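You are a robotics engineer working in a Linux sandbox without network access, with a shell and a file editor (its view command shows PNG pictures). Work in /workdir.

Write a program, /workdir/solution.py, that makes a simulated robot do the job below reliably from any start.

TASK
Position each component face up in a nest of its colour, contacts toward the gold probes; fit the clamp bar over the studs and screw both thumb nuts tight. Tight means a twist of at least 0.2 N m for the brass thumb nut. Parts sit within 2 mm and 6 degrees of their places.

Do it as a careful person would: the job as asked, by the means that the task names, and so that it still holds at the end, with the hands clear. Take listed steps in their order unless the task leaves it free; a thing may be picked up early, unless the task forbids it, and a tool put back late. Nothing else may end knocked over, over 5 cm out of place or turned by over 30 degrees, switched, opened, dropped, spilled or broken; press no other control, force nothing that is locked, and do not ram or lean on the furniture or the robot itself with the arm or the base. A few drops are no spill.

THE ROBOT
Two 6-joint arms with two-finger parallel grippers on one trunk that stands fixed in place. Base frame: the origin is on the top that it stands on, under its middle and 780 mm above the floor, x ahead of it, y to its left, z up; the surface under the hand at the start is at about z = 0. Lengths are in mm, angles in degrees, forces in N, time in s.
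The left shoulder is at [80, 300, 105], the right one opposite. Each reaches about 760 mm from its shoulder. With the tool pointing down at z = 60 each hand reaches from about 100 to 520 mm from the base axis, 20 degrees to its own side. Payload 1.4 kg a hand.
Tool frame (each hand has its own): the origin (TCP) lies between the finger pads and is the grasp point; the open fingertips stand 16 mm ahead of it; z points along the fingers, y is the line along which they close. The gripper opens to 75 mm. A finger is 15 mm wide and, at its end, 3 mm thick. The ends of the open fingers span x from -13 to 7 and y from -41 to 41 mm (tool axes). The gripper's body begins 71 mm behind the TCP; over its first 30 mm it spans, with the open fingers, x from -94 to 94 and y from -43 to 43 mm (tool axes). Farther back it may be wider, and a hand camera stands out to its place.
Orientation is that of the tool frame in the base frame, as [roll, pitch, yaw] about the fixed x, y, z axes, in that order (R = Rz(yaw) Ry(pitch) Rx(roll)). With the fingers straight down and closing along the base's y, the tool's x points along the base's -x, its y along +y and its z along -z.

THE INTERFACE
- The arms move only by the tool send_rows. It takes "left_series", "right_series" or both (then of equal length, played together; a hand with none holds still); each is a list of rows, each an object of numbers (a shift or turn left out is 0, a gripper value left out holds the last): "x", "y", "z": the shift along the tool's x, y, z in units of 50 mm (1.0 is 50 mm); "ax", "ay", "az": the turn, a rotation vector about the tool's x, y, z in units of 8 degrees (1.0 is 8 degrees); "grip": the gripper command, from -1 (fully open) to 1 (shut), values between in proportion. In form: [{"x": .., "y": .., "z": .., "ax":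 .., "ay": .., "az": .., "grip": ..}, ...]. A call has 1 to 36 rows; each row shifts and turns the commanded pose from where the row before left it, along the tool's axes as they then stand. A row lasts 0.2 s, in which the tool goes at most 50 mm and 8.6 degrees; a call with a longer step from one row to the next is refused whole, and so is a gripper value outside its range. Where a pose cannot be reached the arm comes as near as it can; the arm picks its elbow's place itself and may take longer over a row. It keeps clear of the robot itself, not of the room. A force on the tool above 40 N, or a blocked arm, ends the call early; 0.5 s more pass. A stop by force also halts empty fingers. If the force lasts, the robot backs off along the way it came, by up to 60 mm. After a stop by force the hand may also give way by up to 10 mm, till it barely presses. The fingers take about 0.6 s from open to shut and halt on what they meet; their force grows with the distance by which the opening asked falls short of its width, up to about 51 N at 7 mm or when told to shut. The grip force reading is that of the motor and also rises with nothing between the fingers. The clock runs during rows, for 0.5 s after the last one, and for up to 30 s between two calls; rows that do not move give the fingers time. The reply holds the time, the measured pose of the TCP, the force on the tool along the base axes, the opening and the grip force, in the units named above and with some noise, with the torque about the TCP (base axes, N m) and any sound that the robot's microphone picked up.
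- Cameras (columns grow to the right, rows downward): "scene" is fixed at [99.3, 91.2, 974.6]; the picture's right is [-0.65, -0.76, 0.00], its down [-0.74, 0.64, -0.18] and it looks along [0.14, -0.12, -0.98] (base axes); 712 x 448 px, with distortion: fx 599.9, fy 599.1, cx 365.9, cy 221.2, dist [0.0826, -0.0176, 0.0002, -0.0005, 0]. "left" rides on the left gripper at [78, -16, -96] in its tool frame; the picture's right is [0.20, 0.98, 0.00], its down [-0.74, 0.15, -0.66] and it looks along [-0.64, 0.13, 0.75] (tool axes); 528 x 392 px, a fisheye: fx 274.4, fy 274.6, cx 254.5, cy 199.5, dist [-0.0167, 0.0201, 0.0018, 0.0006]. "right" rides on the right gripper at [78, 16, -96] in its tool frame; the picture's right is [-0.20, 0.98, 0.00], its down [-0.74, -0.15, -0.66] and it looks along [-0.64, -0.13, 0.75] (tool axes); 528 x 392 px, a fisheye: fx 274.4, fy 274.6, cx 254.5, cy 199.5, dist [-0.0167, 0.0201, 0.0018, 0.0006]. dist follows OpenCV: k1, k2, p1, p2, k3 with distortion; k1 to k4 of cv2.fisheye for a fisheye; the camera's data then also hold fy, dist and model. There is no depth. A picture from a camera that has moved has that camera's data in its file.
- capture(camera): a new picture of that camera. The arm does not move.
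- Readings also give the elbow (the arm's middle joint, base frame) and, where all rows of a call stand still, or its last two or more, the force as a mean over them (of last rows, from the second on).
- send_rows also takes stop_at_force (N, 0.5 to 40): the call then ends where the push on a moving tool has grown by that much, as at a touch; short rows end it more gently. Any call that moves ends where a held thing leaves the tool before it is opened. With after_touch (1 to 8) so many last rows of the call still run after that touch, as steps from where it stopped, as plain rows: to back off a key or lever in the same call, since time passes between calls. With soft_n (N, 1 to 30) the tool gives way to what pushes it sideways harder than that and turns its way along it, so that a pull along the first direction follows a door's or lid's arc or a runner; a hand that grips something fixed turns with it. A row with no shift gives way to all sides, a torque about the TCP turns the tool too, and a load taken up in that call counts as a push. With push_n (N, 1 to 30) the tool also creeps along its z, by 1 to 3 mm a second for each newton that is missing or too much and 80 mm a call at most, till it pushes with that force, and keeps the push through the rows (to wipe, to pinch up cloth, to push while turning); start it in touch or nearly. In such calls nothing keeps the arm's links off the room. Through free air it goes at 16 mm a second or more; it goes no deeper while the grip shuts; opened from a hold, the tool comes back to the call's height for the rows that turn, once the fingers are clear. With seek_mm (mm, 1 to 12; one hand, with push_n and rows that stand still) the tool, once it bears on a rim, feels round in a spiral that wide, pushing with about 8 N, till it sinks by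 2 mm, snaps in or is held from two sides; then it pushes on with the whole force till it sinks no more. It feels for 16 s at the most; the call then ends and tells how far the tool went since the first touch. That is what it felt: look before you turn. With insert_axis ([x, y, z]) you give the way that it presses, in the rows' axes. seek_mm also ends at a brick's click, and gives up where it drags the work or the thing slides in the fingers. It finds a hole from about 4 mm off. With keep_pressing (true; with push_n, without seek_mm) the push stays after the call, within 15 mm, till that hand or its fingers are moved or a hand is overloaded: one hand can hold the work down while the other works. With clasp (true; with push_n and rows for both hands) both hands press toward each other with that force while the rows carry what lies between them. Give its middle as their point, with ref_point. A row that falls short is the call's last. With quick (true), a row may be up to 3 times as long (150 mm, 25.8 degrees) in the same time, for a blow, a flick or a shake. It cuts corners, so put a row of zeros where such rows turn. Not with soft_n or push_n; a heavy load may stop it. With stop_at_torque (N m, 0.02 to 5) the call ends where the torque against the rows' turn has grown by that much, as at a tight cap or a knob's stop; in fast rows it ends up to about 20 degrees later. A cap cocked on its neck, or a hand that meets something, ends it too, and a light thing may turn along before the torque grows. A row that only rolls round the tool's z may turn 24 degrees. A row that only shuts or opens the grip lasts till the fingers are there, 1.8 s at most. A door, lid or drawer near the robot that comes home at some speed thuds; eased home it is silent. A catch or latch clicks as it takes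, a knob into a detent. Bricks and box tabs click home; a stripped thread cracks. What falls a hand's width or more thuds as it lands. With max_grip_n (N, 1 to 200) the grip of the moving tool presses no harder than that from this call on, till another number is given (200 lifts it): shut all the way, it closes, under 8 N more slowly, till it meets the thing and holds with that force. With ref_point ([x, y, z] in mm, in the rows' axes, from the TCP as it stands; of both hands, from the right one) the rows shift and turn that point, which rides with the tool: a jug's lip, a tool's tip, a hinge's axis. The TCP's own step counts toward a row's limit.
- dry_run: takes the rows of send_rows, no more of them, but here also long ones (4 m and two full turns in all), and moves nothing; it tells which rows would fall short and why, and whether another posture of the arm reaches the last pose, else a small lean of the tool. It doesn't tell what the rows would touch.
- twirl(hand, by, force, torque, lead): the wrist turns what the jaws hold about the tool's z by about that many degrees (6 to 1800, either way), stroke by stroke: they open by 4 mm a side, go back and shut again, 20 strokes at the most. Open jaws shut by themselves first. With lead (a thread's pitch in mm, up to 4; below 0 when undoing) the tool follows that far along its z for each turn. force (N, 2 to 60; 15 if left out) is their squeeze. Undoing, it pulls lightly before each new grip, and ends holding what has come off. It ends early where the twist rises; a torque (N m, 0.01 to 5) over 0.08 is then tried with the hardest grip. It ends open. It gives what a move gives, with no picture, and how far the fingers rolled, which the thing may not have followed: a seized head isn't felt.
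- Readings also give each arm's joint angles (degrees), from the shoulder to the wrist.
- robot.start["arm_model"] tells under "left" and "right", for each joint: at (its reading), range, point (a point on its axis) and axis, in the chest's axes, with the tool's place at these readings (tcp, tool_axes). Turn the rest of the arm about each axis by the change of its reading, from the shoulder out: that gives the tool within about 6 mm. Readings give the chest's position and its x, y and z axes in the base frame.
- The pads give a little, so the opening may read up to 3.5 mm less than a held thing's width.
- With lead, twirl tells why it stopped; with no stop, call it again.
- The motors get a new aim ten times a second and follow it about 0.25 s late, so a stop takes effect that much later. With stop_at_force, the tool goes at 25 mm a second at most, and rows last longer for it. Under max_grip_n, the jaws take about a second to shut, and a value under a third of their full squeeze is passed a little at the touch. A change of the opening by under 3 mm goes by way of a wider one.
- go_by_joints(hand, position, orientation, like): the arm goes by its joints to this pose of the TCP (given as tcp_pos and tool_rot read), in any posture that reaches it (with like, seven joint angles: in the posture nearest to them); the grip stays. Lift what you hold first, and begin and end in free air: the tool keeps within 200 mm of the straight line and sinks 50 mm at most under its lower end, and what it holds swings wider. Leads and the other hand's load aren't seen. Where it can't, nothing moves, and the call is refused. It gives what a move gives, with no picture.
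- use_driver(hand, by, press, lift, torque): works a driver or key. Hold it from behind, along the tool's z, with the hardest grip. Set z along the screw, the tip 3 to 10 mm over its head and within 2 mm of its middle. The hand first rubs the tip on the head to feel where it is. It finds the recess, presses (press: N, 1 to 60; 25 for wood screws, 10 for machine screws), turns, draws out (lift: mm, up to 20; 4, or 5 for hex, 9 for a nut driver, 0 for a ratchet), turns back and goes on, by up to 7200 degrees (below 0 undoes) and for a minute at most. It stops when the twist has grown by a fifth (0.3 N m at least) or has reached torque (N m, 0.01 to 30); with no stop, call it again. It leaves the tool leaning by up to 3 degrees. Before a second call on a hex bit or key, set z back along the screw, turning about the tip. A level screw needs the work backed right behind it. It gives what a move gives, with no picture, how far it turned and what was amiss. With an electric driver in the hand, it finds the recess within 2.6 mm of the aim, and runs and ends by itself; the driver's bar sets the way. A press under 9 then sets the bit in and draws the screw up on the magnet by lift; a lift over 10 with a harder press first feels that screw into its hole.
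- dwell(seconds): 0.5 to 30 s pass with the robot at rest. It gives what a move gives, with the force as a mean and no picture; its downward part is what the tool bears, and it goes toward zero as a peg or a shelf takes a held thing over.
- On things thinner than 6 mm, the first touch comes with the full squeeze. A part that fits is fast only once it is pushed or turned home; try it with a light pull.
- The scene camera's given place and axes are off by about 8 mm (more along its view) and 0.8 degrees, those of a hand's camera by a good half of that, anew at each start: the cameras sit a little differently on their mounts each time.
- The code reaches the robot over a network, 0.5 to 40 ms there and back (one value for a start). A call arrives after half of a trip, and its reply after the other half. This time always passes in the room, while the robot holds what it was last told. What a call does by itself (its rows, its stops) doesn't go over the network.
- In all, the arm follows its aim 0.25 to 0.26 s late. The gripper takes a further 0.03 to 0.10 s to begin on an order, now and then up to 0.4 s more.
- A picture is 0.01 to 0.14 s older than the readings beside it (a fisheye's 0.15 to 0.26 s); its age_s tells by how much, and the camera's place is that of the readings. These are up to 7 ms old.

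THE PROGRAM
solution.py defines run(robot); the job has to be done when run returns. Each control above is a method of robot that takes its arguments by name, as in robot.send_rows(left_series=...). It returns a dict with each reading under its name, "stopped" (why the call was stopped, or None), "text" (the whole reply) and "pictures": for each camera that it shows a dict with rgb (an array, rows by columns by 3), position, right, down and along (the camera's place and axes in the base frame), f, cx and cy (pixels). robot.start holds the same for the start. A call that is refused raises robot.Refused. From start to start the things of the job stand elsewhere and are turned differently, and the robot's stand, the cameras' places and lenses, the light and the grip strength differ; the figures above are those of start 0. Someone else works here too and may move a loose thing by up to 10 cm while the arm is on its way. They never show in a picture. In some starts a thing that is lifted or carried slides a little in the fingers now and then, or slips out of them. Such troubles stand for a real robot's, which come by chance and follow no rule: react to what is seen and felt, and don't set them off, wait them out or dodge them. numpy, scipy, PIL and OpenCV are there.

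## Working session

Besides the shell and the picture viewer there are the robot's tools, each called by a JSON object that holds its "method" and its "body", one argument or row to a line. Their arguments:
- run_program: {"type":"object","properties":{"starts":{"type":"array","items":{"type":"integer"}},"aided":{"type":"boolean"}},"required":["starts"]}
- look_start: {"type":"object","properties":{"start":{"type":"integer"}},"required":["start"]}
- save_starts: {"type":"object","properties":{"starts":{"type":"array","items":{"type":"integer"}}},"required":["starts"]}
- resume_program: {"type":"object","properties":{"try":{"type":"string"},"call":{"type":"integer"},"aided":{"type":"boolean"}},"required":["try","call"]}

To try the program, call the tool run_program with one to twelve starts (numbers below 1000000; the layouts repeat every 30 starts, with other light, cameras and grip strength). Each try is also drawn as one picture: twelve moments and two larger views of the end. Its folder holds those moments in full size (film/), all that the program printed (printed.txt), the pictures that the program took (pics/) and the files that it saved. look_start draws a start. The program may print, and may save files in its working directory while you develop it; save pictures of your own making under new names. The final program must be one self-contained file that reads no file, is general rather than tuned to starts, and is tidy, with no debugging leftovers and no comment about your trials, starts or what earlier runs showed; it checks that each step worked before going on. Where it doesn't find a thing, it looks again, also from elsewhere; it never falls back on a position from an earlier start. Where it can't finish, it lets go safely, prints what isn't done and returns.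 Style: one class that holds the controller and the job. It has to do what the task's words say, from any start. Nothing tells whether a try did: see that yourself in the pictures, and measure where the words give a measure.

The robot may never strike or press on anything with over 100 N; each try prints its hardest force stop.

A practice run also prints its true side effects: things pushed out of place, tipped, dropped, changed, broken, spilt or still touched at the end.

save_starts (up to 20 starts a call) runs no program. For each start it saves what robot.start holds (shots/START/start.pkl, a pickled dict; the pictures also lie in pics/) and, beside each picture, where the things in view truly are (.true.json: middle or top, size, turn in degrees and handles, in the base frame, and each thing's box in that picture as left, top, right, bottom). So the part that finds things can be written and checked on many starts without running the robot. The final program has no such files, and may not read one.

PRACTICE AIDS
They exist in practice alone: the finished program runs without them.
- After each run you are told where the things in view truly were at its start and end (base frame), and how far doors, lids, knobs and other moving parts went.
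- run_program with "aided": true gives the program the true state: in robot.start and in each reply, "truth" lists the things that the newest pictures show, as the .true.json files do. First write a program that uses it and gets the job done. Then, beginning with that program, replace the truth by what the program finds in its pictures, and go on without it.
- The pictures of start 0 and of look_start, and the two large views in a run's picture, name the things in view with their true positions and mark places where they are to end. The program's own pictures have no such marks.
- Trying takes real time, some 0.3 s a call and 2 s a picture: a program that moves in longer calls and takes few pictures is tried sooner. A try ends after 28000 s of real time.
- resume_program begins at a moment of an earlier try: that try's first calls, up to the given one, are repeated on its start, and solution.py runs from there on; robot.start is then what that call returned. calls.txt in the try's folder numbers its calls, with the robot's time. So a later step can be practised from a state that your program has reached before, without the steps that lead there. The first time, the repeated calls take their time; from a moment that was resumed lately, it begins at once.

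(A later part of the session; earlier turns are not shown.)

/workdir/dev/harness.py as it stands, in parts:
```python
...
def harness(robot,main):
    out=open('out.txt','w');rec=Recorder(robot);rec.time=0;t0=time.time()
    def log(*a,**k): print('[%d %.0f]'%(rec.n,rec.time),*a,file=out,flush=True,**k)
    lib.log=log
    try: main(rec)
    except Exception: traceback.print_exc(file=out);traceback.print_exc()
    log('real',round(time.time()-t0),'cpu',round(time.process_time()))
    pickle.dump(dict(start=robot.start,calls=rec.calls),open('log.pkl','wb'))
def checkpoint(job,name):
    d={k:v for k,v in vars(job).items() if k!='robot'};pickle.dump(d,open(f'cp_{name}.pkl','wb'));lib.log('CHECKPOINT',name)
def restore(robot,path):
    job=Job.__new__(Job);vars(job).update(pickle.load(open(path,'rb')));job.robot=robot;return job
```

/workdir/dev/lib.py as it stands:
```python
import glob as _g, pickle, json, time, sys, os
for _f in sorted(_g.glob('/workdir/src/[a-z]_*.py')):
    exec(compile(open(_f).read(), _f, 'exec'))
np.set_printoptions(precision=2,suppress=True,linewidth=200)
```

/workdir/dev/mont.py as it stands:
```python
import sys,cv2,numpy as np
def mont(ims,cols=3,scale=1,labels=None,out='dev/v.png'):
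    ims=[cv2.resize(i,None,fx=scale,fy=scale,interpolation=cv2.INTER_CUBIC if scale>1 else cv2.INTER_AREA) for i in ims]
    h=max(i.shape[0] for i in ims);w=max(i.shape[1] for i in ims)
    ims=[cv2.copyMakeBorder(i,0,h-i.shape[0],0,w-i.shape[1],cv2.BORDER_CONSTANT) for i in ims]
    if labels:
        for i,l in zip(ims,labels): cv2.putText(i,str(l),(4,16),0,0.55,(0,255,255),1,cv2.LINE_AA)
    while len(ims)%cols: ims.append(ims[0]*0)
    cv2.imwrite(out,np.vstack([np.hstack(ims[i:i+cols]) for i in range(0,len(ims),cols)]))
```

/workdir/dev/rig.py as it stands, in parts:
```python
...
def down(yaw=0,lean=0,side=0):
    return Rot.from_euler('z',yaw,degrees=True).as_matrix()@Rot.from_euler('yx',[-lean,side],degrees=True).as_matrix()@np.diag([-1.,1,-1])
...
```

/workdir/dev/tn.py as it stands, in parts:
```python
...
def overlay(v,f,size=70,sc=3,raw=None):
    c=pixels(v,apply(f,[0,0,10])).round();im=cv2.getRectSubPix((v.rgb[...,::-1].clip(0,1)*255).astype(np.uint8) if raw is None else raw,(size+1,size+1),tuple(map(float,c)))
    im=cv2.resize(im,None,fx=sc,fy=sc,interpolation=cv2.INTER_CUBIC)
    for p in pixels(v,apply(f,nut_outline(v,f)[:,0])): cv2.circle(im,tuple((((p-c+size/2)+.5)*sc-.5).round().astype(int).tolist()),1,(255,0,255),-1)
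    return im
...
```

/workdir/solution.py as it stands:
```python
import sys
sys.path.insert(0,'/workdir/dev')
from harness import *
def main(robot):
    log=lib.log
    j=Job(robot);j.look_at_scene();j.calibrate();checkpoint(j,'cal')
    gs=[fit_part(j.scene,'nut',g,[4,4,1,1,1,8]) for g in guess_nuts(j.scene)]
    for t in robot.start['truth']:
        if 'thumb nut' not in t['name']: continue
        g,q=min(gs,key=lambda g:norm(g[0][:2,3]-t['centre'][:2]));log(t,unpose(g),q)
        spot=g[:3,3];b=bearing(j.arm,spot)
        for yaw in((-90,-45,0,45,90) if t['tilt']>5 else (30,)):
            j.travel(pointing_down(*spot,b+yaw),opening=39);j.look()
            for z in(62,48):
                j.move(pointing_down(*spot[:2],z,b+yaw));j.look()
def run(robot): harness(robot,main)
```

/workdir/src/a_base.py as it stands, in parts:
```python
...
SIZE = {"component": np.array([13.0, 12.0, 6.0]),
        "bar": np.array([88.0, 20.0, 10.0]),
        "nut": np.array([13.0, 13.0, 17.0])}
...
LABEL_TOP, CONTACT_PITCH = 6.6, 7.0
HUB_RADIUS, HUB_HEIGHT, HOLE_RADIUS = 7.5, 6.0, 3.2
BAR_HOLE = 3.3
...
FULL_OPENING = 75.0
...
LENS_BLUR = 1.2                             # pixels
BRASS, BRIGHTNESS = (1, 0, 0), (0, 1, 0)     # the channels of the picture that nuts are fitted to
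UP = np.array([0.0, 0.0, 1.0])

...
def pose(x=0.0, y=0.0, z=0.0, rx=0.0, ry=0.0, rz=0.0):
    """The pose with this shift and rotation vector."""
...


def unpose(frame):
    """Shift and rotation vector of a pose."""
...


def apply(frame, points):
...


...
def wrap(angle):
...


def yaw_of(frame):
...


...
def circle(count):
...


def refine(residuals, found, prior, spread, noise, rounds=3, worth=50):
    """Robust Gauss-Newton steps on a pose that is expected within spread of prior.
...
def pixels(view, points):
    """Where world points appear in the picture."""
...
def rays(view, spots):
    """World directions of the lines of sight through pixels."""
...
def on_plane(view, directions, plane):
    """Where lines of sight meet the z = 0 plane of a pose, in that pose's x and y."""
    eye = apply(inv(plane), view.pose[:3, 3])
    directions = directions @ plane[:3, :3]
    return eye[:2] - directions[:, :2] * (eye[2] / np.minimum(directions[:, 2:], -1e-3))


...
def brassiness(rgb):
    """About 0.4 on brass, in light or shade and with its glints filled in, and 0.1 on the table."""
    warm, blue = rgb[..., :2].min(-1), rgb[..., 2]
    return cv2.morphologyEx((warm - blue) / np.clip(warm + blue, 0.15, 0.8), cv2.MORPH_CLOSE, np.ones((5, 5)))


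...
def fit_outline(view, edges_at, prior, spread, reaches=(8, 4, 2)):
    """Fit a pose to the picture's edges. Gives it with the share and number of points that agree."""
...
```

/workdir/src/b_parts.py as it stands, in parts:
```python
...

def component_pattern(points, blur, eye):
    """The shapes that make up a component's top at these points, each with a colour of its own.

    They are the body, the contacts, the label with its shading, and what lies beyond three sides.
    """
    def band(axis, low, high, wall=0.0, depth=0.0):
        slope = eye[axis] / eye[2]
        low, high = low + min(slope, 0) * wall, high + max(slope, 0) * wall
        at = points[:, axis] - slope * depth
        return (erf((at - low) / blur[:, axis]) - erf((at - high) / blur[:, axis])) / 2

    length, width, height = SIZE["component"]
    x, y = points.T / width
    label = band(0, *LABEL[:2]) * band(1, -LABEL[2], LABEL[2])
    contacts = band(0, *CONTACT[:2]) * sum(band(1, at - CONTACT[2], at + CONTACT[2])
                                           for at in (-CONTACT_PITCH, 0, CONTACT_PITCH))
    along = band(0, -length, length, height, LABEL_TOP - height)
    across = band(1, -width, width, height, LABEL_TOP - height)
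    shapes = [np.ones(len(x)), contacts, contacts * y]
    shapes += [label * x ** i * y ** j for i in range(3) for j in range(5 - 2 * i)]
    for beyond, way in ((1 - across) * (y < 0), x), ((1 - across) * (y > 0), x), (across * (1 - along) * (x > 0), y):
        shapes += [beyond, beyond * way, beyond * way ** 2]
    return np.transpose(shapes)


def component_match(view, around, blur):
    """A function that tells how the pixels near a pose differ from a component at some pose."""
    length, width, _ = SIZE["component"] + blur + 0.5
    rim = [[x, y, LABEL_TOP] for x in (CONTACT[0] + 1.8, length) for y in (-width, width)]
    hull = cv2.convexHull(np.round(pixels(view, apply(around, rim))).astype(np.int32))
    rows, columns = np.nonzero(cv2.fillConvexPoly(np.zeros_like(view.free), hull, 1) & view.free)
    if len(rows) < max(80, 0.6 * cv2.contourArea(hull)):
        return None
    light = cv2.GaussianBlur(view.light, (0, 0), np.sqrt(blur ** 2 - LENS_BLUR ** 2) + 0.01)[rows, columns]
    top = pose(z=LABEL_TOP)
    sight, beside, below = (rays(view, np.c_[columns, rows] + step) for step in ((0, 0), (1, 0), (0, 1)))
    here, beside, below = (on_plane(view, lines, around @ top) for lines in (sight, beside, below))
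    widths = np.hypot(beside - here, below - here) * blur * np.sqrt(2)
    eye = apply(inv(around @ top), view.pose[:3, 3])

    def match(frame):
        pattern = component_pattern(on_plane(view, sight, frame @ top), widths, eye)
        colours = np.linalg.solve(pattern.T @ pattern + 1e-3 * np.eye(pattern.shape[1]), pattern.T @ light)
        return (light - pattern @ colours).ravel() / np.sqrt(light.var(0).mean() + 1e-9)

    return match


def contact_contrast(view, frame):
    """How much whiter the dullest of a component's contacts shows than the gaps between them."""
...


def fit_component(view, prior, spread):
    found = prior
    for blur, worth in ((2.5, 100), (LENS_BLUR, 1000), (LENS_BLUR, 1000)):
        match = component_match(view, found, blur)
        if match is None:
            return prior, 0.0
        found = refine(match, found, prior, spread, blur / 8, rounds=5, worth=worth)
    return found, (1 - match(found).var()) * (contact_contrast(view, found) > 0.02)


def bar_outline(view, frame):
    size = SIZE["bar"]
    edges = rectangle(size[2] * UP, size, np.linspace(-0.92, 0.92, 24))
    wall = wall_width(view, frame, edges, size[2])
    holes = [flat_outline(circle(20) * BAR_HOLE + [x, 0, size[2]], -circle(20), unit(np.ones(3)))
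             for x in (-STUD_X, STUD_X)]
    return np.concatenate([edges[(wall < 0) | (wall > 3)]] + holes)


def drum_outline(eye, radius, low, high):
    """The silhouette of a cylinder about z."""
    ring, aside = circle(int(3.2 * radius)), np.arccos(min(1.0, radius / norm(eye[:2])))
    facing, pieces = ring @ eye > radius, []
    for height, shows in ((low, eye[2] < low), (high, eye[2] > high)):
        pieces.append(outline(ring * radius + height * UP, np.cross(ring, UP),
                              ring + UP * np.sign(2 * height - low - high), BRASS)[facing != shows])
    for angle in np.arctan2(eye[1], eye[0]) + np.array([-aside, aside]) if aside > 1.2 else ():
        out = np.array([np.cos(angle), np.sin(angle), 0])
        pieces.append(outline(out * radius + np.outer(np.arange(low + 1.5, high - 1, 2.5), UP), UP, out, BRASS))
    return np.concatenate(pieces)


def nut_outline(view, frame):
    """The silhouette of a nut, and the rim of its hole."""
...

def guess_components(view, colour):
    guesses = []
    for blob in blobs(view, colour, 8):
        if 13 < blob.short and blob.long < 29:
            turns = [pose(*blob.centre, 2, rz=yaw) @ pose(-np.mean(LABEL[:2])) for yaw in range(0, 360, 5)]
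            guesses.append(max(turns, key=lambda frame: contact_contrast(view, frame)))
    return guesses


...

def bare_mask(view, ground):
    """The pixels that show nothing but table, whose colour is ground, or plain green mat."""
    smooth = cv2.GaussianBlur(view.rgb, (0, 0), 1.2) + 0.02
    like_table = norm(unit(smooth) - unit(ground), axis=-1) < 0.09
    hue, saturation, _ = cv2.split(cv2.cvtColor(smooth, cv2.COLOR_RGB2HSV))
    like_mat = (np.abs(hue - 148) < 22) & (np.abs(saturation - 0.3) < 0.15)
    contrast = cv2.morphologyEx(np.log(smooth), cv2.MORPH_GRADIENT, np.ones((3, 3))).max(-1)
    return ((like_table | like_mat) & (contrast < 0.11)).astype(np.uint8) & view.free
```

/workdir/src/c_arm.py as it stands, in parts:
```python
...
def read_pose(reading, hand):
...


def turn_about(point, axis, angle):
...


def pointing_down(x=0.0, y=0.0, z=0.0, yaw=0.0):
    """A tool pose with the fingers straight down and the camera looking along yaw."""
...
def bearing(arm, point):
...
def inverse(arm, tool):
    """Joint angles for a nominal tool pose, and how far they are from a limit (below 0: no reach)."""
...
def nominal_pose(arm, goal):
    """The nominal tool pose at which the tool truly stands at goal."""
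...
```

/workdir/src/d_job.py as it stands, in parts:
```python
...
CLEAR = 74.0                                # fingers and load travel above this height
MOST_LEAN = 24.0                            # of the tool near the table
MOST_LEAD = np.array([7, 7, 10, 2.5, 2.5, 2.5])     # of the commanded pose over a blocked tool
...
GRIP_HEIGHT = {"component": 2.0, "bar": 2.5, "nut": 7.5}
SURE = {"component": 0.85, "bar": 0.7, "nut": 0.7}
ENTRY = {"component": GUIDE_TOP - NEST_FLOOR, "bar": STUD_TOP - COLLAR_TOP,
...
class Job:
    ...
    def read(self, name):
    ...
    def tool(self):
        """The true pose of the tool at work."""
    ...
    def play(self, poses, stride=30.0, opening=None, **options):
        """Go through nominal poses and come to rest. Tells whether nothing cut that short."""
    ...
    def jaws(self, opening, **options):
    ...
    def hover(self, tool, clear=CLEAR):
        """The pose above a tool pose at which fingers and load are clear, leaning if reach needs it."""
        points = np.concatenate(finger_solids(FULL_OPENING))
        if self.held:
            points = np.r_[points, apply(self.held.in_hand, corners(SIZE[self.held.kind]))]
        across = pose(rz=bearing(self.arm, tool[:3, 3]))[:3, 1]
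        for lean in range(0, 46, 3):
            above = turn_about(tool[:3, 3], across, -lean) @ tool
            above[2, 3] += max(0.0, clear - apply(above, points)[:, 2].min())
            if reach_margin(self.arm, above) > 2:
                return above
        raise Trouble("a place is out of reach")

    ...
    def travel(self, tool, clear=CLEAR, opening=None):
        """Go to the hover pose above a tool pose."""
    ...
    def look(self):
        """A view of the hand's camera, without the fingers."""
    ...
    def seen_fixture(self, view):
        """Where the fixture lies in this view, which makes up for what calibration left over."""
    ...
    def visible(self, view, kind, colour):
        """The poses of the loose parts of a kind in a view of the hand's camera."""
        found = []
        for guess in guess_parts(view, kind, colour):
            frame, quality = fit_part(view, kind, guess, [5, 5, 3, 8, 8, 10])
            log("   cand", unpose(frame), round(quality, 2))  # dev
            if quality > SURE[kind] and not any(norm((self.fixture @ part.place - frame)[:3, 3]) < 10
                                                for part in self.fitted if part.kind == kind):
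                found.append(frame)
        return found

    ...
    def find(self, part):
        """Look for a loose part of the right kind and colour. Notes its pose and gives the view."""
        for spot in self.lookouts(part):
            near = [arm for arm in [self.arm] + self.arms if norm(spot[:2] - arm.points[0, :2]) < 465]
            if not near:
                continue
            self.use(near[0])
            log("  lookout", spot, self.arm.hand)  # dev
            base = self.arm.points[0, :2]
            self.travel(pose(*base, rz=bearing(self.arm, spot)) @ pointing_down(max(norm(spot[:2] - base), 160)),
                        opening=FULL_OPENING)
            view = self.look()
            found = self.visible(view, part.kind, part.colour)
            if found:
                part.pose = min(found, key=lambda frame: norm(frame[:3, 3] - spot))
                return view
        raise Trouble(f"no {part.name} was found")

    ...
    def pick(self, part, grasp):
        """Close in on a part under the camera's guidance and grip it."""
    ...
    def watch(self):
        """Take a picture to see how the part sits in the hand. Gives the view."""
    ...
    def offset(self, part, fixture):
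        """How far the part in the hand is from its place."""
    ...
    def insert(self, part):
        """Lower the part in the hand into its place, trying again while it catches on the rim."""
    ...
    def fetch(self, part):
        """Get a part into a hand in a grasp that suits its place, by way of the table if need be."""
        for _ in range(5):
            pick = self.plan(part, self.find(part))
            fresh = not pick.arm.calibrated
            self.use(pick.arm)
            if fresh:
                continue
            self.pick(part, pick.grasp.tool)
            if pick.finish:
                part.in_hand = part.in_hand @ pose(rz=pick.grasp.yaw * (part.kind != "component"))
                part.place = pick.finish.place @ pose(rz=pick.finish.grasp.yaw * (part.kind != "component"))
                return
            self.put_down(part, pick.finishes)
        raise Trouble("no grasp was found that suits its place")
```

View /workdir/dev/v.png

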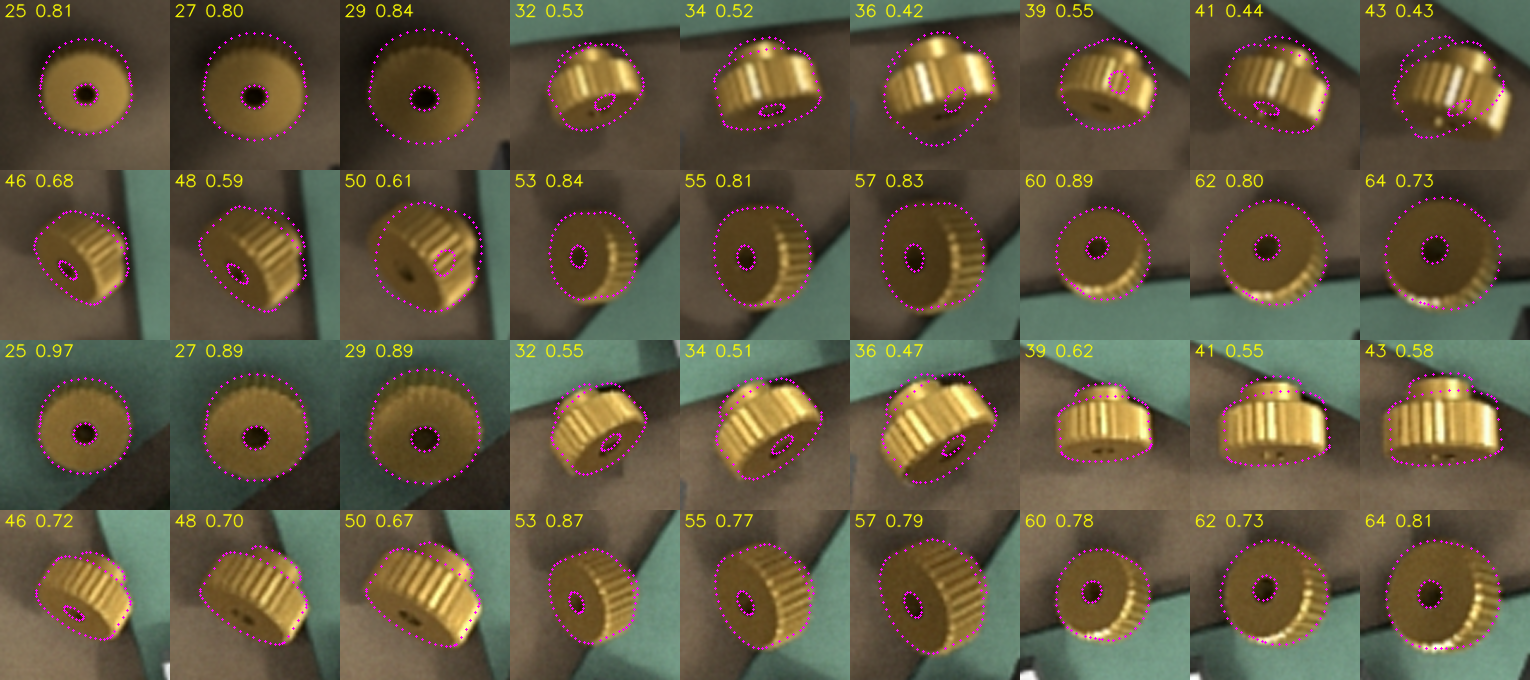

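```bash
cd /workdir && python3 - <<'EOF'
p='src/b_parts.py';s=open(p).read()
a=s.index('def drum_outline');b=s.index('def guess_components')
s=s[:a]+'''def nut_match(view, around, blur):
    """A function that tells how the pixels near a pose differ from a nut at some pose."""
    radius, _, top = SIZE["nut"]
    drums = [np.concatenate([circle(32) * r + z * UP for z in heights])
             for r, heights in ((HUB_RADIUS, (0, HUB_HEIGHT)), (radius, (HUB_HEIGHT, top)))]
    rim = apply(around, top * 0.6 * UP) + circle(16) @ view.pose[:3, :3].T * (radius + 6)
    spots = pixels_within(view, rim)
    if spots is None:
        return None
    columns, rows = spots.T
    face = pose(z=top * (apply(inv(around), view.pose[:3, 3])[2] > 0))
    sight, ways = rays(view, spots), circle(32)[:, :2].T
    seen = np.clip((brassiness(view.rgb)[rows, columns] - 0.16) / 0.18, 0, 1)
    middle = norm(on_plane(view, sight, around @ face), axis=1) < HUB_RADIUS - 1
    if middle.any():
        light = view.light[rows, columns].mean(-1)[middle]
        seen[middle] *= np.clip(1.6 * light / (np.percentile(light, 70) + 1e-6) - 0.4, 0, 1)

    def cover(frame, points):
        outside = (spots @ ways - (pixels(view, apply(frame, points)) @ ways).max(0)).max(1)
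        return (1 - erf(outside / blur / np.sqrt(2))) / 2

    def match(frame):
        body = np.maximum(*(cover(frame, drum) for drum in drums))
        return (seen - body * (1 - cover(frame @ face, circle(16) * HOLE_RADIUS))) * 2

    return match


def fit_part(view, kind, prior, spread):
    """A part's pose near prior, and how well the picture bears it out, from 0 to 1."""
    if kind == "bar":
        return fit_outline(view, lambda frame: bar_outline(view, frame), prior, spread)[:2]
    found = prior
    for blur, worth in ((2.5, 100), (LENS_BLUR, 1000), (LENS_BLUR, 1000)):
        match = (nut_match if kind == "nut" else component_match)(view, found, blur)
        if match is None:
            return prior, 0.0
        found = refine(match, found, prior, spread, blur / 8, rounds=5, worth=worth)
    return found, (1 - np.mean(match(found) ** 2)) * (kind == "nut" or contact_contrast(view, found) > 0.02)


'''+s[b:]
a=s.index('def fit_component');b=s.index('def bar_outline')
s=s[:a]+s[b:]
s=s.replace('''    hull = cv2.convexHull(np.round(pixels(view, apply(around, rim))).astype(np.int32))
    rows, columns = np.nonzero(cv2.fillConvexPoly(np.zeros_like(view.free), hull, 1) & view.free)
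    if len(rows) < max(80, 0.6 * cv2.contourArea(hull)):
        return None
''','''    spots = pixels_within(view, apply(around, rim))
    if spots is None:
        return None
    columns, rows = spots.T
''').replace("np.c_[columns, rows] + step","spots + step")
s=s.replace('''def component_pattern(''','''def pixels_within(view, rim):
    """The pixels inside a rim of world points, or None if too few of them show the room."""
    hull = cv2.convexHull(np.round(pixels(view, rim)).astype(np.int32))
    spots = np.argwhere(cv2.fillConvexPoly(np.zeros_like(view.free), hull, 1) & view.free)[:, ::-1]
    return spots if len(spots) > max(80, 0.6 * cv2.contourArea(hull)) else None


def component_pattern(''')
open(p,'w').write(s)
p='src/a_base.py';s=open(p).read()
s=s.replace('''BRASS, BRIGHTNESS = (1, 0, 0), (0, 1, 0)     # the channels of the picture that nuts are fitted to
''','')
s=s.replace("warm, blue = rgb[..., :2].min(-1), rgb[..., 2]","warm, blue = np.minimum(rgb[..., 0], rgb[..., 1]), rgb[..., 2]")
s=s.replace("(eye[2] / np.minimum(directions[:, 2:], -1e-3))","(abs(eye[2]) / np.minimum(directions[:, 2:] * np.sign(eye[2]), -1e-3))")
open(p,'w').write(s)
p='dev/tn.py';s=open(p).read()
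s=s.replace("nut_outline(v,f)[:,0]","np.concatenate([circle(n)*r+z*UP for n,r,z in((32,13,17),(32,13,6),(12,7.5,0),(12,3.2,17))])")
open(p,'w').write(s)
EOF
cd dev && python3 tn.py
```

```text
25 [0.96 0.9  0.93 0.95 0.94 0.9  0.88 0.91 0.87] [216.57 481.55   5.77] 2 112 1.03
27 [0.96 0.89 0.93 0.95 0.91 0.88 0.88 0.89 0.87] [216.55 481.09   5.9 ] 3 81 1.21
29 [0.95 0.87 0.93 0.95 0.9  0.88 0.88 0.85 0.85] [217.04 480.34   6.51] 3 75 1.34
32 [0.66 0.78 0.79 0.81 0.8  0.74 0.82 0.95 0.95] [268.16 231.26   8.77] 48 -71 0.94
34 [0.64 0.73 0.78 0.71 0.76 0.71 0.8  0.95 0.94] [267.96 231.08   7.65] 48 -74 1.1
36 [0.6  0.68 0.72 0.7  0.69 0.64 0.73 0.92 0.92] [268.16 232.13  10.39] 50 -81 1.23
39 [0.6  0.76 0.76 0.79 0.77 0.69 0.8  0.96 0.96] [267.   234.73  14.28] 51 -73 0.93
41 [0.59 0.75 0.75 0.77 0.7  0.66 0.8  0.95 0.95] [268.59 233.07   9.6 ] 47 -71 1.11
43 [0.59 0.71 0.71 0.72 0.68 0.61 0.79 0.93 0.92] [267.8  233.31  10.56] 49 -75 1.22
46 [0.73 0.83 0.78 0.79 0.85 0.78 0.8  0.96 0.96] [267.61 233.2    9.95] 49 -68 0.92
48 [0.7  0.82 0.75 0.78 0.8  0.75 0.78 0.96 0.96] [266.83 233.42  11.83] 49 -70 1.17
50 [0.68 0.8  0.69 0.78 0.77 0.76 0.78 0.96 0.95] [266.77 233.76  11.71] 49 -71 1.34
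53 [0.84 0.88 0.84 0.89 0.87 0.89 0.84 0.96 0.96] [267.75 234.04   6.  ] 48 -62 0.97
55 [0.83 0.88 0.8  0.87 0.85 0.85 0.82 0.95 0.95] [267.87 233.9    6.03] 47 -64 1.14
57 [0.83 0.88 0.78 0.88 0.84 0.84 0.8  0.96 0.96] [268.1  233.54   6.72] 49 -66 1.29
60 [0.86 0.89 0.87 0.92 0.9  0.86 0.89 0.95 0.92] [267.42 236.35   2.3 ] 49 -76 1.06
62 [0.85 0.89 0.87 0.91 0.89 0.85 0.91 0.95 0.95] [267.07 236.2    1.99] 42 -63 1.31
64 [0.84 0.86 0.86 0.9  0.86 0.83 0.9  0.94 0.94] [267.24 235.94   3.04] 41 -67 1.39
25 [0.96 0.92 0.96 0.93 0.88 0.85 0.91 0.9  0.89] [316.83 324.33   1.93] 1 -2 1.02
27 [0.96 0.93 0.94 0.9  0.87 0.85 0.87 0.84 0.88] [316.54 324.03   3.09] 3 1 1.21
29 [0.97 0.91 0.95 0.88 0.87 0.86 0.86 0.84 0.87] [316.15 322.64   4.84] 2 14 1.45
32 [0.61 0.89 0.66 0.72 0.75 0.72 0.8  0.93 0.95] [338.09 141.15  10.37] 52 -57 1.06
34 [0.6  0.85 0.67 0.75 0.72 0.69 0.77 0.95 0.95] [337.91 140.92   8.2 ] 51 -58 1.34
36 [0.59 0.88 0.63 0.62 0.71 0.67 0.75 0.95 0.96] [338.12 141.97  10.49] 52 -59 1.48
39 [0.53 0.84 0.69 0.72 0.71 0.7  0.71 0.92 0.95] [338.49 142.84   9.86] 52 -57 0.95
41 [0.52 0.82 0.66 0.67 0.66 0.64 0.68 0.92 0.95] [338.55 142.61   9.59] 50 -57 1.13
43 [0.49 0.8  0.62 0.64 0.6  0.6  0.63 0.93 0.95] [338.13 143.11  10.43] 51 -58 1.29
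46 [0.64 0.82 0.69 0.73 0.75 0.72 0.75 0.95 0.96] [338.85 142.4    8.1 ] 52 -56 0.94
48 [0.6  0.78 0.63 0.7  0.69 0.67 0.74 0.94 0.95] [338.59 142.1    7.92] 51 -56 1.15
50 [0.58 0.76 0.61 0.68 0.67 0.65 0.73 0.95 0.96] [337.59 141.77   9.03] 52 -57 1.39
53 [0.82 0.9  0.82 0.85 0.85 0.88 0.84 0.97 0.97] [339.72 143.5    4.55] 55 -59 1.08
55 [0.8  0.88 0.79 0.83 0.81 0.86 0.84 0.97 0.97] [339.15 143.04   2.85] 53 -59 1.3
57 [0.78 0.87 0.78 0.82 0.81 0.84 0.84 0.97 0.97] [339.02 142.59   5.55] 51 -55 1.48
60 [0.85 0.89 0.9  0.88 0.91 0.9  0.85 0.95 0.96] [337.93 145.18   2.41] 50 -55 1.06
62 [0.85 0.9  0.89 0.88 0.91 0.89 0.85 0.94 0.95] [338.09 144.3    2.42] 46 -52 1.28
64 [0.85 0.9  0.89 0.88 0.89 0.89 0.85 0.95 0.95] [337.86 145.07   1.99] 46 -55 1.63
```

View /workdir/dev/v.png

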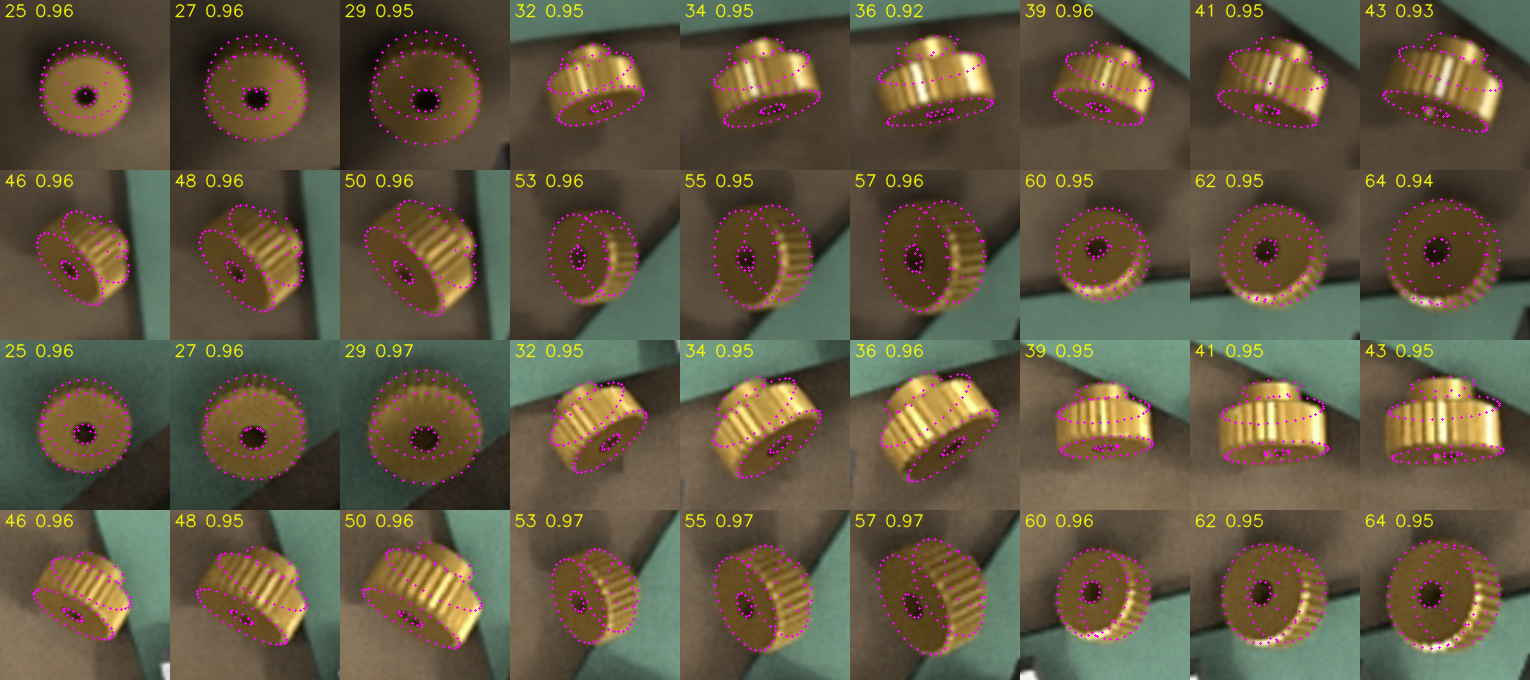

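```bash
cd /workdir && python3 - <<'EOF'
p='src/b_parts.py';s=open(p).read()
s=s.replace("(radius, (HUB_HEIGHT, top)))]","(KNURL_RADIUS, (HUB_HEIGHT, top)))]")
s=s.replace('''def bare_mask(''','''def lying_nut(view, guess):
    """The pose and quality of a nut that may stand, be tipped over or lie upside down."""
    found, quality = fit_part(view, "nut", guess, [5, 5, 1, 0.1, 0.1, 0.1])
    if quality > 0.94:
        return found, quality
    tips = [pose(rz=yaw) @ pose(ry=tilt) for tilt in (47, 90) for yaw in range(0, 360, 60)] + [pose(ry=180)]
    for tip in tips:
        other, better = fit_part(view, "nut", guess @ pose(z=9) @ tip @ pose(z=-11), [3, 3, 3, 12, 6, 12])
        if better > quality + 0.01:
            found, quality = other @ pose(rz=np.degrees(np.arctan2(other[2, 1], other[2, 0]))), better
    return found, quality


def locate(view, kind, guess):
    """The pose of a loose part from a rough guess, and the quality of that fit."""
    return lying_nut(view, guess) if kind == "nut" else fit_part(view, kind, guess, [5, 5, 3, 8, 8, 10])


def bare_mask(''')
open(p,'w').write(s)
p='src/a_base.py';s=open(p).read()
s=s.replace("HUB_RADIUS, HUB_HEIGHT, HOLE_RADIUS = 7.5, 6.0, 3.2","KNURL_RADIUS, HUB_RADIUS, HUB_HEIGHT, HOLE_RADIUS = 12.45, 7.5, 6.0, 3.2")
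open(p,'w').write(s)
p='src/d_job.py';s=open(p).read()
s=s.replace("fit_part(view, kind, guess, [5, 5, 3, 8, 8, 10])","locate(view, kind, guess)").replace('"nut": 0.7}','"nut": 0.88}')
s=s.replace('''            self.pick(part, pick.grasp.tool)
            if pick.finish:
                part.in_hand = part.in_hand @ pose(rz=pick.grasp.yaw * (part.kind != "component"))
''','''            spin = pose(rz=pick.grasp.yaw * (part.kind != "component"))
            part.pose = part.pose @ spin
            self.pick(part, inv(spin) @ pick.grasp.tool)
            if pick.finish:
''')
s=s.replace('''        across = pose(rz=bearing(self.arm, tool[:3, 3]))[:3, 1]
        for lean in range(0, 46, 3):
            above = turn_about(tool[:3, 3], across, -lean) @ tool
''','''        outward, across = pose(rz=bearing(self.arm, tool[:3, 3]))[:3, :2].T
        for lean in range(0, 46, 3):
            above = turn_about(tool[:3, 3], across, -lean) @ tool
            above[:3, 3] += outward * max(0.0, NEAREST - outward @ (tool[:3, 3] - self.arm.points[0]))
''')
s=s.replace('''            base = self.arm.points[0, :2]
            self.travel(pose(*base, rz=bearing(self.arm, spot)) @ pointing_down(max(norm(spot[:2] - base), 160)),
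                        opening=FULL_OPENING)
''','''            self.travel(pointing_down(*spot, bearing(self.arm, spot)), opening=FULL_OPENING)
''')
s=s.replace('''MOST_LEAN = ''','''NEAREST = 155.0                             # and no nearer than this to the arm's base
MOST_LEAN = ''',1)
open(p,'w').write(s)
EOF
```

```text
(no output)
```

{"method": "resume_program", "body": {
  "try": "010_start0",
  "call": 50,
  "aided": true
}}

```text
start 0: the program ran to its end; ended at 59 s after 0 calls; force stops 0; side effects: none; picture: runs/014_start0/film.png
truly, at the start (base frame, mm): test fixture middle [195.0, -64.0, 28.0], turned -155.0 degrees; red component middle [162.0, 88.0, 7.0], turned -66.0 degrees; blue component middle [266.0, 123.0, 7.0], turned 92.0 degrees; yellow component middle [419.0, 104.0, 3.0], turned -121.0 degrees; blue component middle [282.0, 189.0, 7.0], turned 135.0 degrees; yellow component middle [335.0, -41.0, 3.0], turned 7.0 degrees; red component middle [343.0, 32.0, 3.0], turned 76.0 degrees; clamp bar middle [340.0, 148.0, 9.0], turned -90.0 degrees; brass thumb nut middle [209.0, 194.0, 13.0], turned 56.0 degrees; brass thumb nut middle [163.0, 253.0, 9.0], turned 4.0 degrees; second near bristle tuft middle [414.0, -238.0, 115.0], turned to -0.0 degrees (shut 0.0, open 50.0); finished component middle [308.0, -375.0, 27.0], turned -89.0 degrees; second near bristle tips middle [414.0, -238.0, 147.0], slid to -0.0 (shut 0.0, open 28.0); finished component middle [351.0, -375.0, 27.0], turned -90.0 degrees; parts scale tare button middle [464.0, 345.0, 19.0], slid to -0.0 (shut 0.0, open 2.0); good bin middle [310.0, 310.0, 30.0], turned -88.0 degrees
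truly, at the end (base frame, mm): test fixture middle [195.0, -64.0, 28.0], turned -155.0 degrees; red component middle [162.0, 88.0, 7.0], turned -66.0 degrees; blue component middle [266.0, 123.0, 7.0], turned 92.0 degrees; yellow component middle [419.0, 104.0, 3.0], turned -121.0 degrees; blue component middle [282.0, 189.0, 7.0], turned 135.0 degrees; yellow component middle [335.0, -41.0, 3.0], turned 7.0 degrees; red component middle [343.0, 32.0, 3.0], turned 76.0 degrees; clamp bar middle [194.0, -64.0, 38.0], turned -155.0 degrees; brass thumb nut middle [209.0, 194.0, 13.0], turned 56.0 degrees; brass thumb nut middle [163.0, 253.0, 9.0], turned 4.0 degrees; batch card middle [185.0, -235.0, 0.0], turned -87.0 degrees; finished component middle [265.0, -441.0, 10.0], turned -89.0 degrees; hex key middle [175.0, -640.0, 3.0], turned -75.0 degrees; upper front blister tray middle [287.0, -441.0, 26.0], turned -90.0 degrees; blister tray middle [287.0, -441.0, 9.0], turned -90.0 degrees; finished component middle [308.0, -441.0, 27.0], turned -88.0 degrees
truly, parts that move: second near bristle tuft turns from 0 (shut) to 50 (open) degrees: -0 at the start, -0 to -0 on the way, -0 at the end; second near bristle tips slides from 0 (shut) to 28 (open) mm: -0 at the start, -0 to -0 on the way, -0 at the end; parts scale tare button slides from 0 (shut) to 2 (open) mm: -0 at the start, -0 to -0 on the way, -0 at the end
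Traceback (most recent call last):
  File "/workdir/dev/harness.py", line 22, in harness
    try: main(rec)
         ~~~~^^^^^
  File "solution.py", line 6, in main
    j=Job(robot);j.look_at_scene();j.calibrate();checkpoint(j,'cal')
  File "/workdir/src/d_job.py", line 23, in __init__
    self.arms = [make_arm(robot.start, hand) for hand in ("left", "right")]
                 ~~~~~~~~^^^^^^^^^^^^^^^^^^^
  File "/workdir/src/c_arm.py", line 16, in make_arm
    mount=inv(command) @ given_pose(start["pictures"][hand]), balance=1.0,
                                    ~~~~~~~~~~~~~~~~~^^^^^^
KeyError: 'left'
```

```bash
cd /workdir && cut -c1-1000 runs/014_start0/out.txt
```

```text
Traceback (most recent call last):
  File "/workdir/dev/harness.py", line 22, in harness
    try: main(rec)
         ~~~~^^^^^
  File "solution.py", line 6, in main
    j=Job(robot);j.look_at_scene();j.calibrate();checkpoint(j,'cal')
  File "/workdir/src/d_job.py", line 23, in __init__
    self.arms = [make_arm(robot.start, hand) for hand in ("left", "right")]
                 ~~~~~~~~^^^^^^^^^^^^^^^^^^^
  File "/workdir/src/c_arm.py", line 16, in make_arm
    mount=inv(command) @ given_pose(start["pictures"][hand]), balance=1.0,
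                                    ~~~~~~~~~~~~~~~~~^^^^^^
KeyError: 'left'
[0 0] real 0 cpu 0
```

```bash
cd /workdir && cp runs/012_start0/solution.py solution.py
```

```text
(no output)
```

{"method": "resume_program", "body": {
  "try": "010_start0",
  "call": 50,
  "aided": true
}}

```text
start 0: the program ran to its end; ended at 294 s after 31 calls; force stops 0; side effects: none; picture: runs/015_start0/film.png
truly, at the start (base frame, mm): test fixture middle [195.0, -64.0, 28.0], turned -155.0 degrees; red component middle [162.0, 88.0, 7.0], turned -66.0 degrees; blue component middle [266.0, 123.0, 7.0], turned 92.0 degrees; yellow component middle [419.0, 104.0, 3.0], turned -121.0 degrees; blue component middle [282.0, 189.0, 7.0], turned 135.0 degrees; yellow component middle [335.0, -41.0, 3.0], turned 7.0 degrees; red component middle [343.0, 32.0, 3.0], turned 76.0 degrees; clamp bar middle [340.0, 148.0, 9.0], turned -90.0 degrees; brass thumb nut middle [209.0, 194.0, 13.0], turned 56.0 degrees; brass thumb nut middle [163.0, 253.0, 9.0], turned 4.0 degrees; second near bristle tuft middle [414.0, -238.0, 115.0], turned to -0.0 degrees (shut 0.0, open 50.0); finished component middle [308.0, -375.0, 27.0], turned -89.0 degrees; second near bristle tips middle [414.0, -238.0, 147.0], slid to -0.0 (shut 0.0, open 28.0); finished component middle [351.0, -375.0, 27.0], turned -90.0 degrees; parts scale tare button middle [464.0, 345.0, 19.0], slid to -0.0 (shut 0.0, open 2.0); good bin middle [310.0, 310.0, 30.0], turned -88.0 degrees
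truly, at the end (base frame, mm): test fixture middle [195.0, -64.0, 28.0], turned -155.0 degrees; red component middle [162.0, 88.0, 7.0], turned -66.0 degrees; blue component middle [266.0, 123.0, 7.0], turned 92.0 degrees; yellow component middle [419.0, 104.0, 3.0], turned -121.0 degrees; blue component middle [282.0, 189.0, 7.0], turned 135.0 degrees; yellow component middle [335.0, -41.0, 3.0], turned 7.0 degrees; red component middle [343.0, 32.0, 3.0], turned 76.0 degrees; clamp bar middle [194.0, -64.0, 38.0], turned -155.0 degrees; brass thumb nut middle [264.0, -32.0, 57.0], turned -138.0 degrees; raw component middle [418.0, -15.0, 7.0], turned -89.0 degrees; raw component middle [418.0, -67.0, 7.0], turned -83.0 degrees; raw component middle [418.0, 37.0, 7.0], turned -83.0 degrees; parts mat middle [250.0, 148.0, 2.0], turned -90.0 degrees; wire lead middle [437.0, -74.0, 4.0], turned -83.0 degrees; wire lead middle [442.0, -73.0, 4.0], turned -83.0 degrees; finished component middle [265.0, -441.0, 10.0], turned -89.0 degrees
truly, parts that move: second near bristle tuft turns from 0 (shut) to 50 (open) degrees: -0 at the start, -0 to -0 on the way, -0 at the end; second near bristle tips slides from 0 (shut) to 28 (open) mm: -0 at the start, -0 to -0 on the way, -0 at the end; parts scale tare button slides from 0 (shut) to 2 (open) mm: -0 at the start, -0 to -0 on the way, -0 at the end
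```

```bash
cd /workdir && cut -c1-1000 runs/015_start0/out.txt
```

```text
[1 0]    fixture [-0.65  0.38  0.04  0.01 -0.04 -0.01] 0.98 169
[1 0] risen [-0.67  0.7  -0.06 -0.36 -0.55 -0.06] 0.8035714285714286
[1 0]   lookout [222.52 179.04   1.06] left
[4 64]    cand [ 428.64   91.71   19.68  -44.23 -145.95  -11.16] 0.79
[4 64]    cand [ 163.37  -69.16   33.07 -110.16 -134.9    -7.08] 0.69
[4 64]    cand [222.39 178.64  -1.63   0.01   0.01   0.  ] 0.98
[4 64]    cand [172.85 237.29   4.94   0.06   0.02   0.01] 0.96
[4 64]   plan [('left', 330, 0, 32, 0.0, 10, 38), ('left', 300, 0, 32, 0.0, 10, 38), ('left', 270, 0, 32, 0.0, 10, 38), ('left', 210, 0, 18, 0.0, 10, 38)]
[5 64]    dry every row is in reach
[7 69]   pick 25.5 [222.97 178.82  -2.97   0.3    0.53 -28.56] 0.98 [  3.73  -1.01 -68.13   0.22  -0.32   2.03]
[9 70]   pick 11.5 [221.68 178.75  -0.68   0.56   1.32 -27.33] 0.98 [ -3.03   0.9  -26.04   0.34  -1.78   1.16]
[11 72]   pick 0.0 [220.55 178.98   0.82   0.72   3.39 -26.34] 0.97 [ -0.15   0.5  -10.01   0.01  -3.56   1.14]
[12 73]    settle [ 0.24  0.16 -0.42  0.1   0.14  0.03]
[13 74]   width 24.8 24.4
[13 74] CHECKPOINT nutheld
[16 79]    in hand [ 0.67  0.89  1.62  0.06  3.98 -0.16] [ 2.79  1.12 -0.   -0.    0.   -0.04] 0.965 24.8
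[16 79]    fixture [-1.28  0.81 -0.64  0.26 -0.03 -0.17] 1.0 93
[18 81]    in hand [-0.57  0.06 -0.03  0.43  3.3   0.05] [ 0.2  -0.04 -0.1   0.    0.   -0.04] 0.969 24.8
[18 81]    fixture [-0.25  0.34 -1.97  0.22 -0.02 -0.02] 1.0 93
[19 82] at 6 [-1.07 -0.65 19.53  0.03  0.17 -0.19]
[20 82]    in hand [-0.81  0.01  0.38  0.58  2.63  0.02] [ 0.06 -0.04 -0.04  0.    0.   -0.02] 0.97 24.8
[20 82]    fixture [-0.93 -0.11 -0.6   0.   -0.01 -0.13] 1.0 98
[21 83] at 3.5 [-0.97  0.2  17.53  0.15  0.36 -0.1 ]
[22 83]    in hand [-0.7   0.05  0.15  0.52  2.98  0.05] [ 0.1  -0.   -0.06  0.    0.   -0.02] 0.972 24.8
[22 83]    fixture [-0.8  -0.05 -0.44  0.06  0.02 -0.16] 1.0 98
[23 85] at 1.5 [ 0.2  -0.34 16.15  0.07 -0.2  -0.1 ]
[23 85] CHECKPOINT nutover
[24 86] pressed [ 0.96 -0.26 12.15  0.07 -0.2  -0.  ] [0.4, -0.6, 0.1]
[25 86]    in hand [-0.49  0.02 -0.11  0.2   2.72  0.05] [ 0.07  0.01 -0.07  0.    0.   -0.02] 0.968 24.8
[25 86]    fixture [-0.65  0.07 -0.66  0.11 -0.03 -0.08] 1.0 95
[25 86] [ 1.12 -0.43 12.24  0.   -0.22 -0.1 ]
[25 86] CHECKPOINT nuton
[26 159] None ['time: 158.6', 'left_tcp_pos: [258.2, -34.3, 75.2]', 'left_tool_rot: [178.4, 1.1, -2.0]', 'left_ft_force: [-0.6, 0.7, -0.1]', 'left_mean force: [-0.08, 0.35, -0.08]', 'left_ft_torque: [0.0, 0.01, 0.0]', 'left_gripper_width: 75.1', 'left_finger_force: 0.0', 'left_joint angles: [64.4, 20.7, 0.0, 91.2, 67.2, 88.3, -117.5]', 'left_elbow: [108.8, 198.0, 351.8]', 'fingers rolled: 177.0', 'strokes: 5']
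[27 159] [  -2.97   -3.56    6.99   -0.43    0.53 -149.57]
[27 159] [{'name': 'brass thumb nut', 'centre': [264.0, -32.0, 57.0], 'size': [26.0, 26.0, 17.0], 'yaw': -127.0, 'tilt': 0, 'foot_top_z': [49.0, 66.0]}, {'name': 'brass thumb nut', 'centre': [163.0, 253.0, 9.0], 'size': [26.0, 26.0, 17.0], 'yaw': 4.0, 'tilt': 0, 'foot_top_z': [0.0, 17.0]}]
[28 230] None ['time: 229.6', 'left_tcp_pos: [255.6, -34.4, 70.8]', 'left_tool_rot: [178.3, 1.6, 15.3]', 'left_ft_force: [0.0, -0.5, 0.4]', 'left_mean force: [0.36, -0.19, 0.12]', 'left_ft_torque: [0.04, -0.01, 0.0]', 'left_gripper_width: 75.1', 'left_finger_force: 0.1', 'left_joint angles: [65.3, 22.9, 0.0, 89.1, 66.6, 88.1, -99.4]', 'left_elbow: [111.2, 188.0, 347.9]', 'fingers rolled: 3.0', 'strokes: 3']
[29 230] [  -3.56   -5.47    2.97   -0.13   -0.1  -132.26]
[29 230] [{'name': 'brass thumb nut', 'centre': [264.0, -32.0, 57.0], 'size': [26.0, 26.0, 17.0], 'yaw': -128.0, 'tilt': 0, 'foot_top_z': [49.0, 66.0]}, {'name': 'brass thumb nut', 'centre': [163.0, 253.0, 9.0], 'size': [26.0, 26.0, 17.0], 'yaw': 4.0, 'tilt': 0, 'foot_top_z': [0.0, 17.0]}]
[30 294] None ['time: 294.4', 'left_tcp_pos: [253.6, -35.3, 65.9]', 'left_tool_rot: [178.9, 1.8, 26.2]', 'left_ft_force: [0.6, -1.4, -0.1]', 'left_mean force: [0.62, -0.91, 0.26]', 'left_ft_torque: [-0.01, 0.05, -0.02]', 'left_gripper_width: 74.8', 'left_finger_force: 0.1', 'left_joint angles: [65.8, 25.2, 0.0, 87.0, 66.7, 88.2, -88.0]', 'left_elbow: [114.1, 179.0, 344.1]', 'fingers rolled: 12.0', 'strokes: 3']
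[31 294] [  -3.9    -7.22   -1.71   -0.22    0.2  -121.37]
[31 294] [{'name': 'brass thumb nut', 'centre': [264.0, -32.0, 57.0], 'size': [26.0, 26.0, 17.0], 'yaw': -138.0, 'tilt': 0, 'foot_top_z': [49.0, 66.0]}]
[31 294] real 160 cpu 7
```

```bash
cd /workdir && grep -n twirl runs/015_start0/calls.txt; cat > solution.py <<'EOF'
import sys
sys.path.insert(0,'/workdir/dev')
from harness import *
def main(robot):
    log=lib.log
    j=restore(robot,'/workdir/runs/015_start0/cp_nuton.pkl');p=j.held;arm=j.arm
    def tr():
        return [(t['name'][-3:],t['centre'],t['yaw'],t['foot_top_z'][0]) for t in robot.truth if ('thumb' in t['name'] and t['centre'][2]>30) or 'fixture' in t['name'] or 'clamp bar' in t['name']]
    def st(tag): log(tag,j.offset(p,F),j.read('ft_force'),j.read('ft_torque'),j.read('gripper_width'),j.read('finger_force'),unpose(inv(read_pose(j.reading,'left'))@arm.command),j.read('joint angles')[-1],{k:v for k,v in j.reading.items() if 'sound' in k or 'heard' in k})
    F=j.seen_fixture(j.watch());log(tr())
    for k in range(3):
        j.play([pose(z=-3)@arm.command],3);st('down');j.look();log(tr())
    z=j.tool()[2,3];c=apply(F@p.place,[0,0,0]);b=bearing(arm,c)
    def at(y,z): return nominal_pose(arm,pointing_down(*c[:2],z,b+y))
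    y0=wrap(yaw_of(j.tool()@pose(ry=180))-b);log(y0,[round(inverse(arm,at(y,z))[1]) for y in range(-120,121,20)])
    for k in range(20):
        ok=j.play([at(y,z-3) for y in np.arange(y0,-90.1,-8)],max_grip_n=12,stop_at_torque=0.15);st('turned')
        if not ok: break
        z=j.tool()[2,3]
        j.jaws(36);j.look();log(tr())
        j.play([at(y,z+0.5) for y in np.arange(-90,90.1,7.5)]);st('back')
        j.jaws(0,max_grip_n=12);st('shut');y0=90
    j.look();log(tr());checkpoint(j,'snug')
    j.jaws(0,max_grip_n=200);st('hard')
    for k in range(10):
        j.play([arm.command@pose(rz=1)]);st('twist')
    j.look();log(tr())
    j.jaws(36);st('open');j.look();log(tr())
def run(robot): harness(robot,main)
EOF
```

```text
76:76 158.6 s twirl
78:78 229.6 s twirl
80:80 294.4 s twirl
```

{"method": "resume_program", "body": {
  "try": "015_start0",
  "call": 75,
  "aided": true
}}

```text
start 0: the program ran to its end; ended at 309 s after 93 calls; force stops 0; side effects: none; picture: runs/016_start0/film.png
truly, at the start (base frame, mm): test fixture middle [195.0, -64.0, 28.0], turned -155.0 degrees; red component middle [162.0, 88.0, 7.0], turned -66.0 degrees; blue component middle [266.0, 123.0, 7.0], turned 92.0 degrees; yellow component middle [419.0, 104.0, 3.0], turned -121.0 degrees; blue component middle [282.0, 189.0, 7.0], turned 135.0 degrees; yellow component middle [335.0, -41.0, 3.0], turned 7.0 degrees; red component middle [343.0, 32.0, 3.0], turned 76.0 degrees; clamp bar middle [340.0, 148.0, 9.0], turned -90.0 degrees; brass thumb nut middle [209.0, 194.0, 13.0], turned 56.0 degrees; brass thumb nut middle [163.0, 253.0, 9.0], turned 4.0 degrees; second near bristle tuft middle [414.0, -238.0, 115.0], turned to -0.0 degrees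 (shut 0.0, open 50.0); finished component middle [308.0, -375.0, 27.0], turned -89.0 degrees; second near bristle tips middle [414.0, -238.0, 147.0], slid to -0.0 (shut 0.0, open 28.0); finished component middle [351.0, -375.0, 27.0], turned -90.0 degrees; parts scale tare button middle [464.0, 345.0, 19.0], slid to -0.0 (shut 0.0, open 2.0); good bin middle [310.0, 310.0, 30.0], turned -88.0 degrees
truly, at the end (base frame, mm): test fixture middle [195.0, -64.0, 28.0], turned -155.0 degrees; red component middle [162.0, 88.0, 7.0], turned -66.0 degrees; blue component middle [266.0, 123.0, 7.0], turned 92.0 degrees; yellow component middle [419.0, 104.0, 3.0], turned -121.0 degrees; blue component middle [282.0, 189.0, 7.0], turned 135.0 degrees; yellow component middle [335.0, -41.0, 3.0], turned 7.0 degrees; red component middle [343.0, 32.0, 3.0], turned 76.0 degrees; clamp bar middle [194.0, -63.0, 38.0], turned -155.0 degrees; brass thumb nut middle [264.0, -31.0, 51.0], turned -24.0 degrees; brass thumb nut middle [163.0, 253.0, 9.0], turned 4.0 degrees; raw component middle [418.0, -15.0, 7.0], turned -89.0 degrees; raw component middle [418.0, -67.0, 7.0], turned -83.0 degrees; raw component middle [418.0, 37.0, 7.0], turned -83.0 degrees; parts mat middle [250.0, 148.0, 2.0], turned -90.0 degrees; parts tray middle [450.0, -15.0, 6.0], turned -90.0 degrees; finished component middle [265.0, -441.0, 10.0], turned -89.0 degrees
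truly, parts that move: second near bristle tuft turns from 0 (shut) to 50 (open) degrees: -0 at the start, -0 to -0 on the way, -0 at the end; second near bristle tips slides from 0 (shut) to 28 (open) mm: -0 at the start, -0 to -0 on the way, -0 at the end; parts scale tare button slides from 0 (shut) to 2 (open) mm: -0 at the start, -0 to -0 on the way, -0 at the end
```

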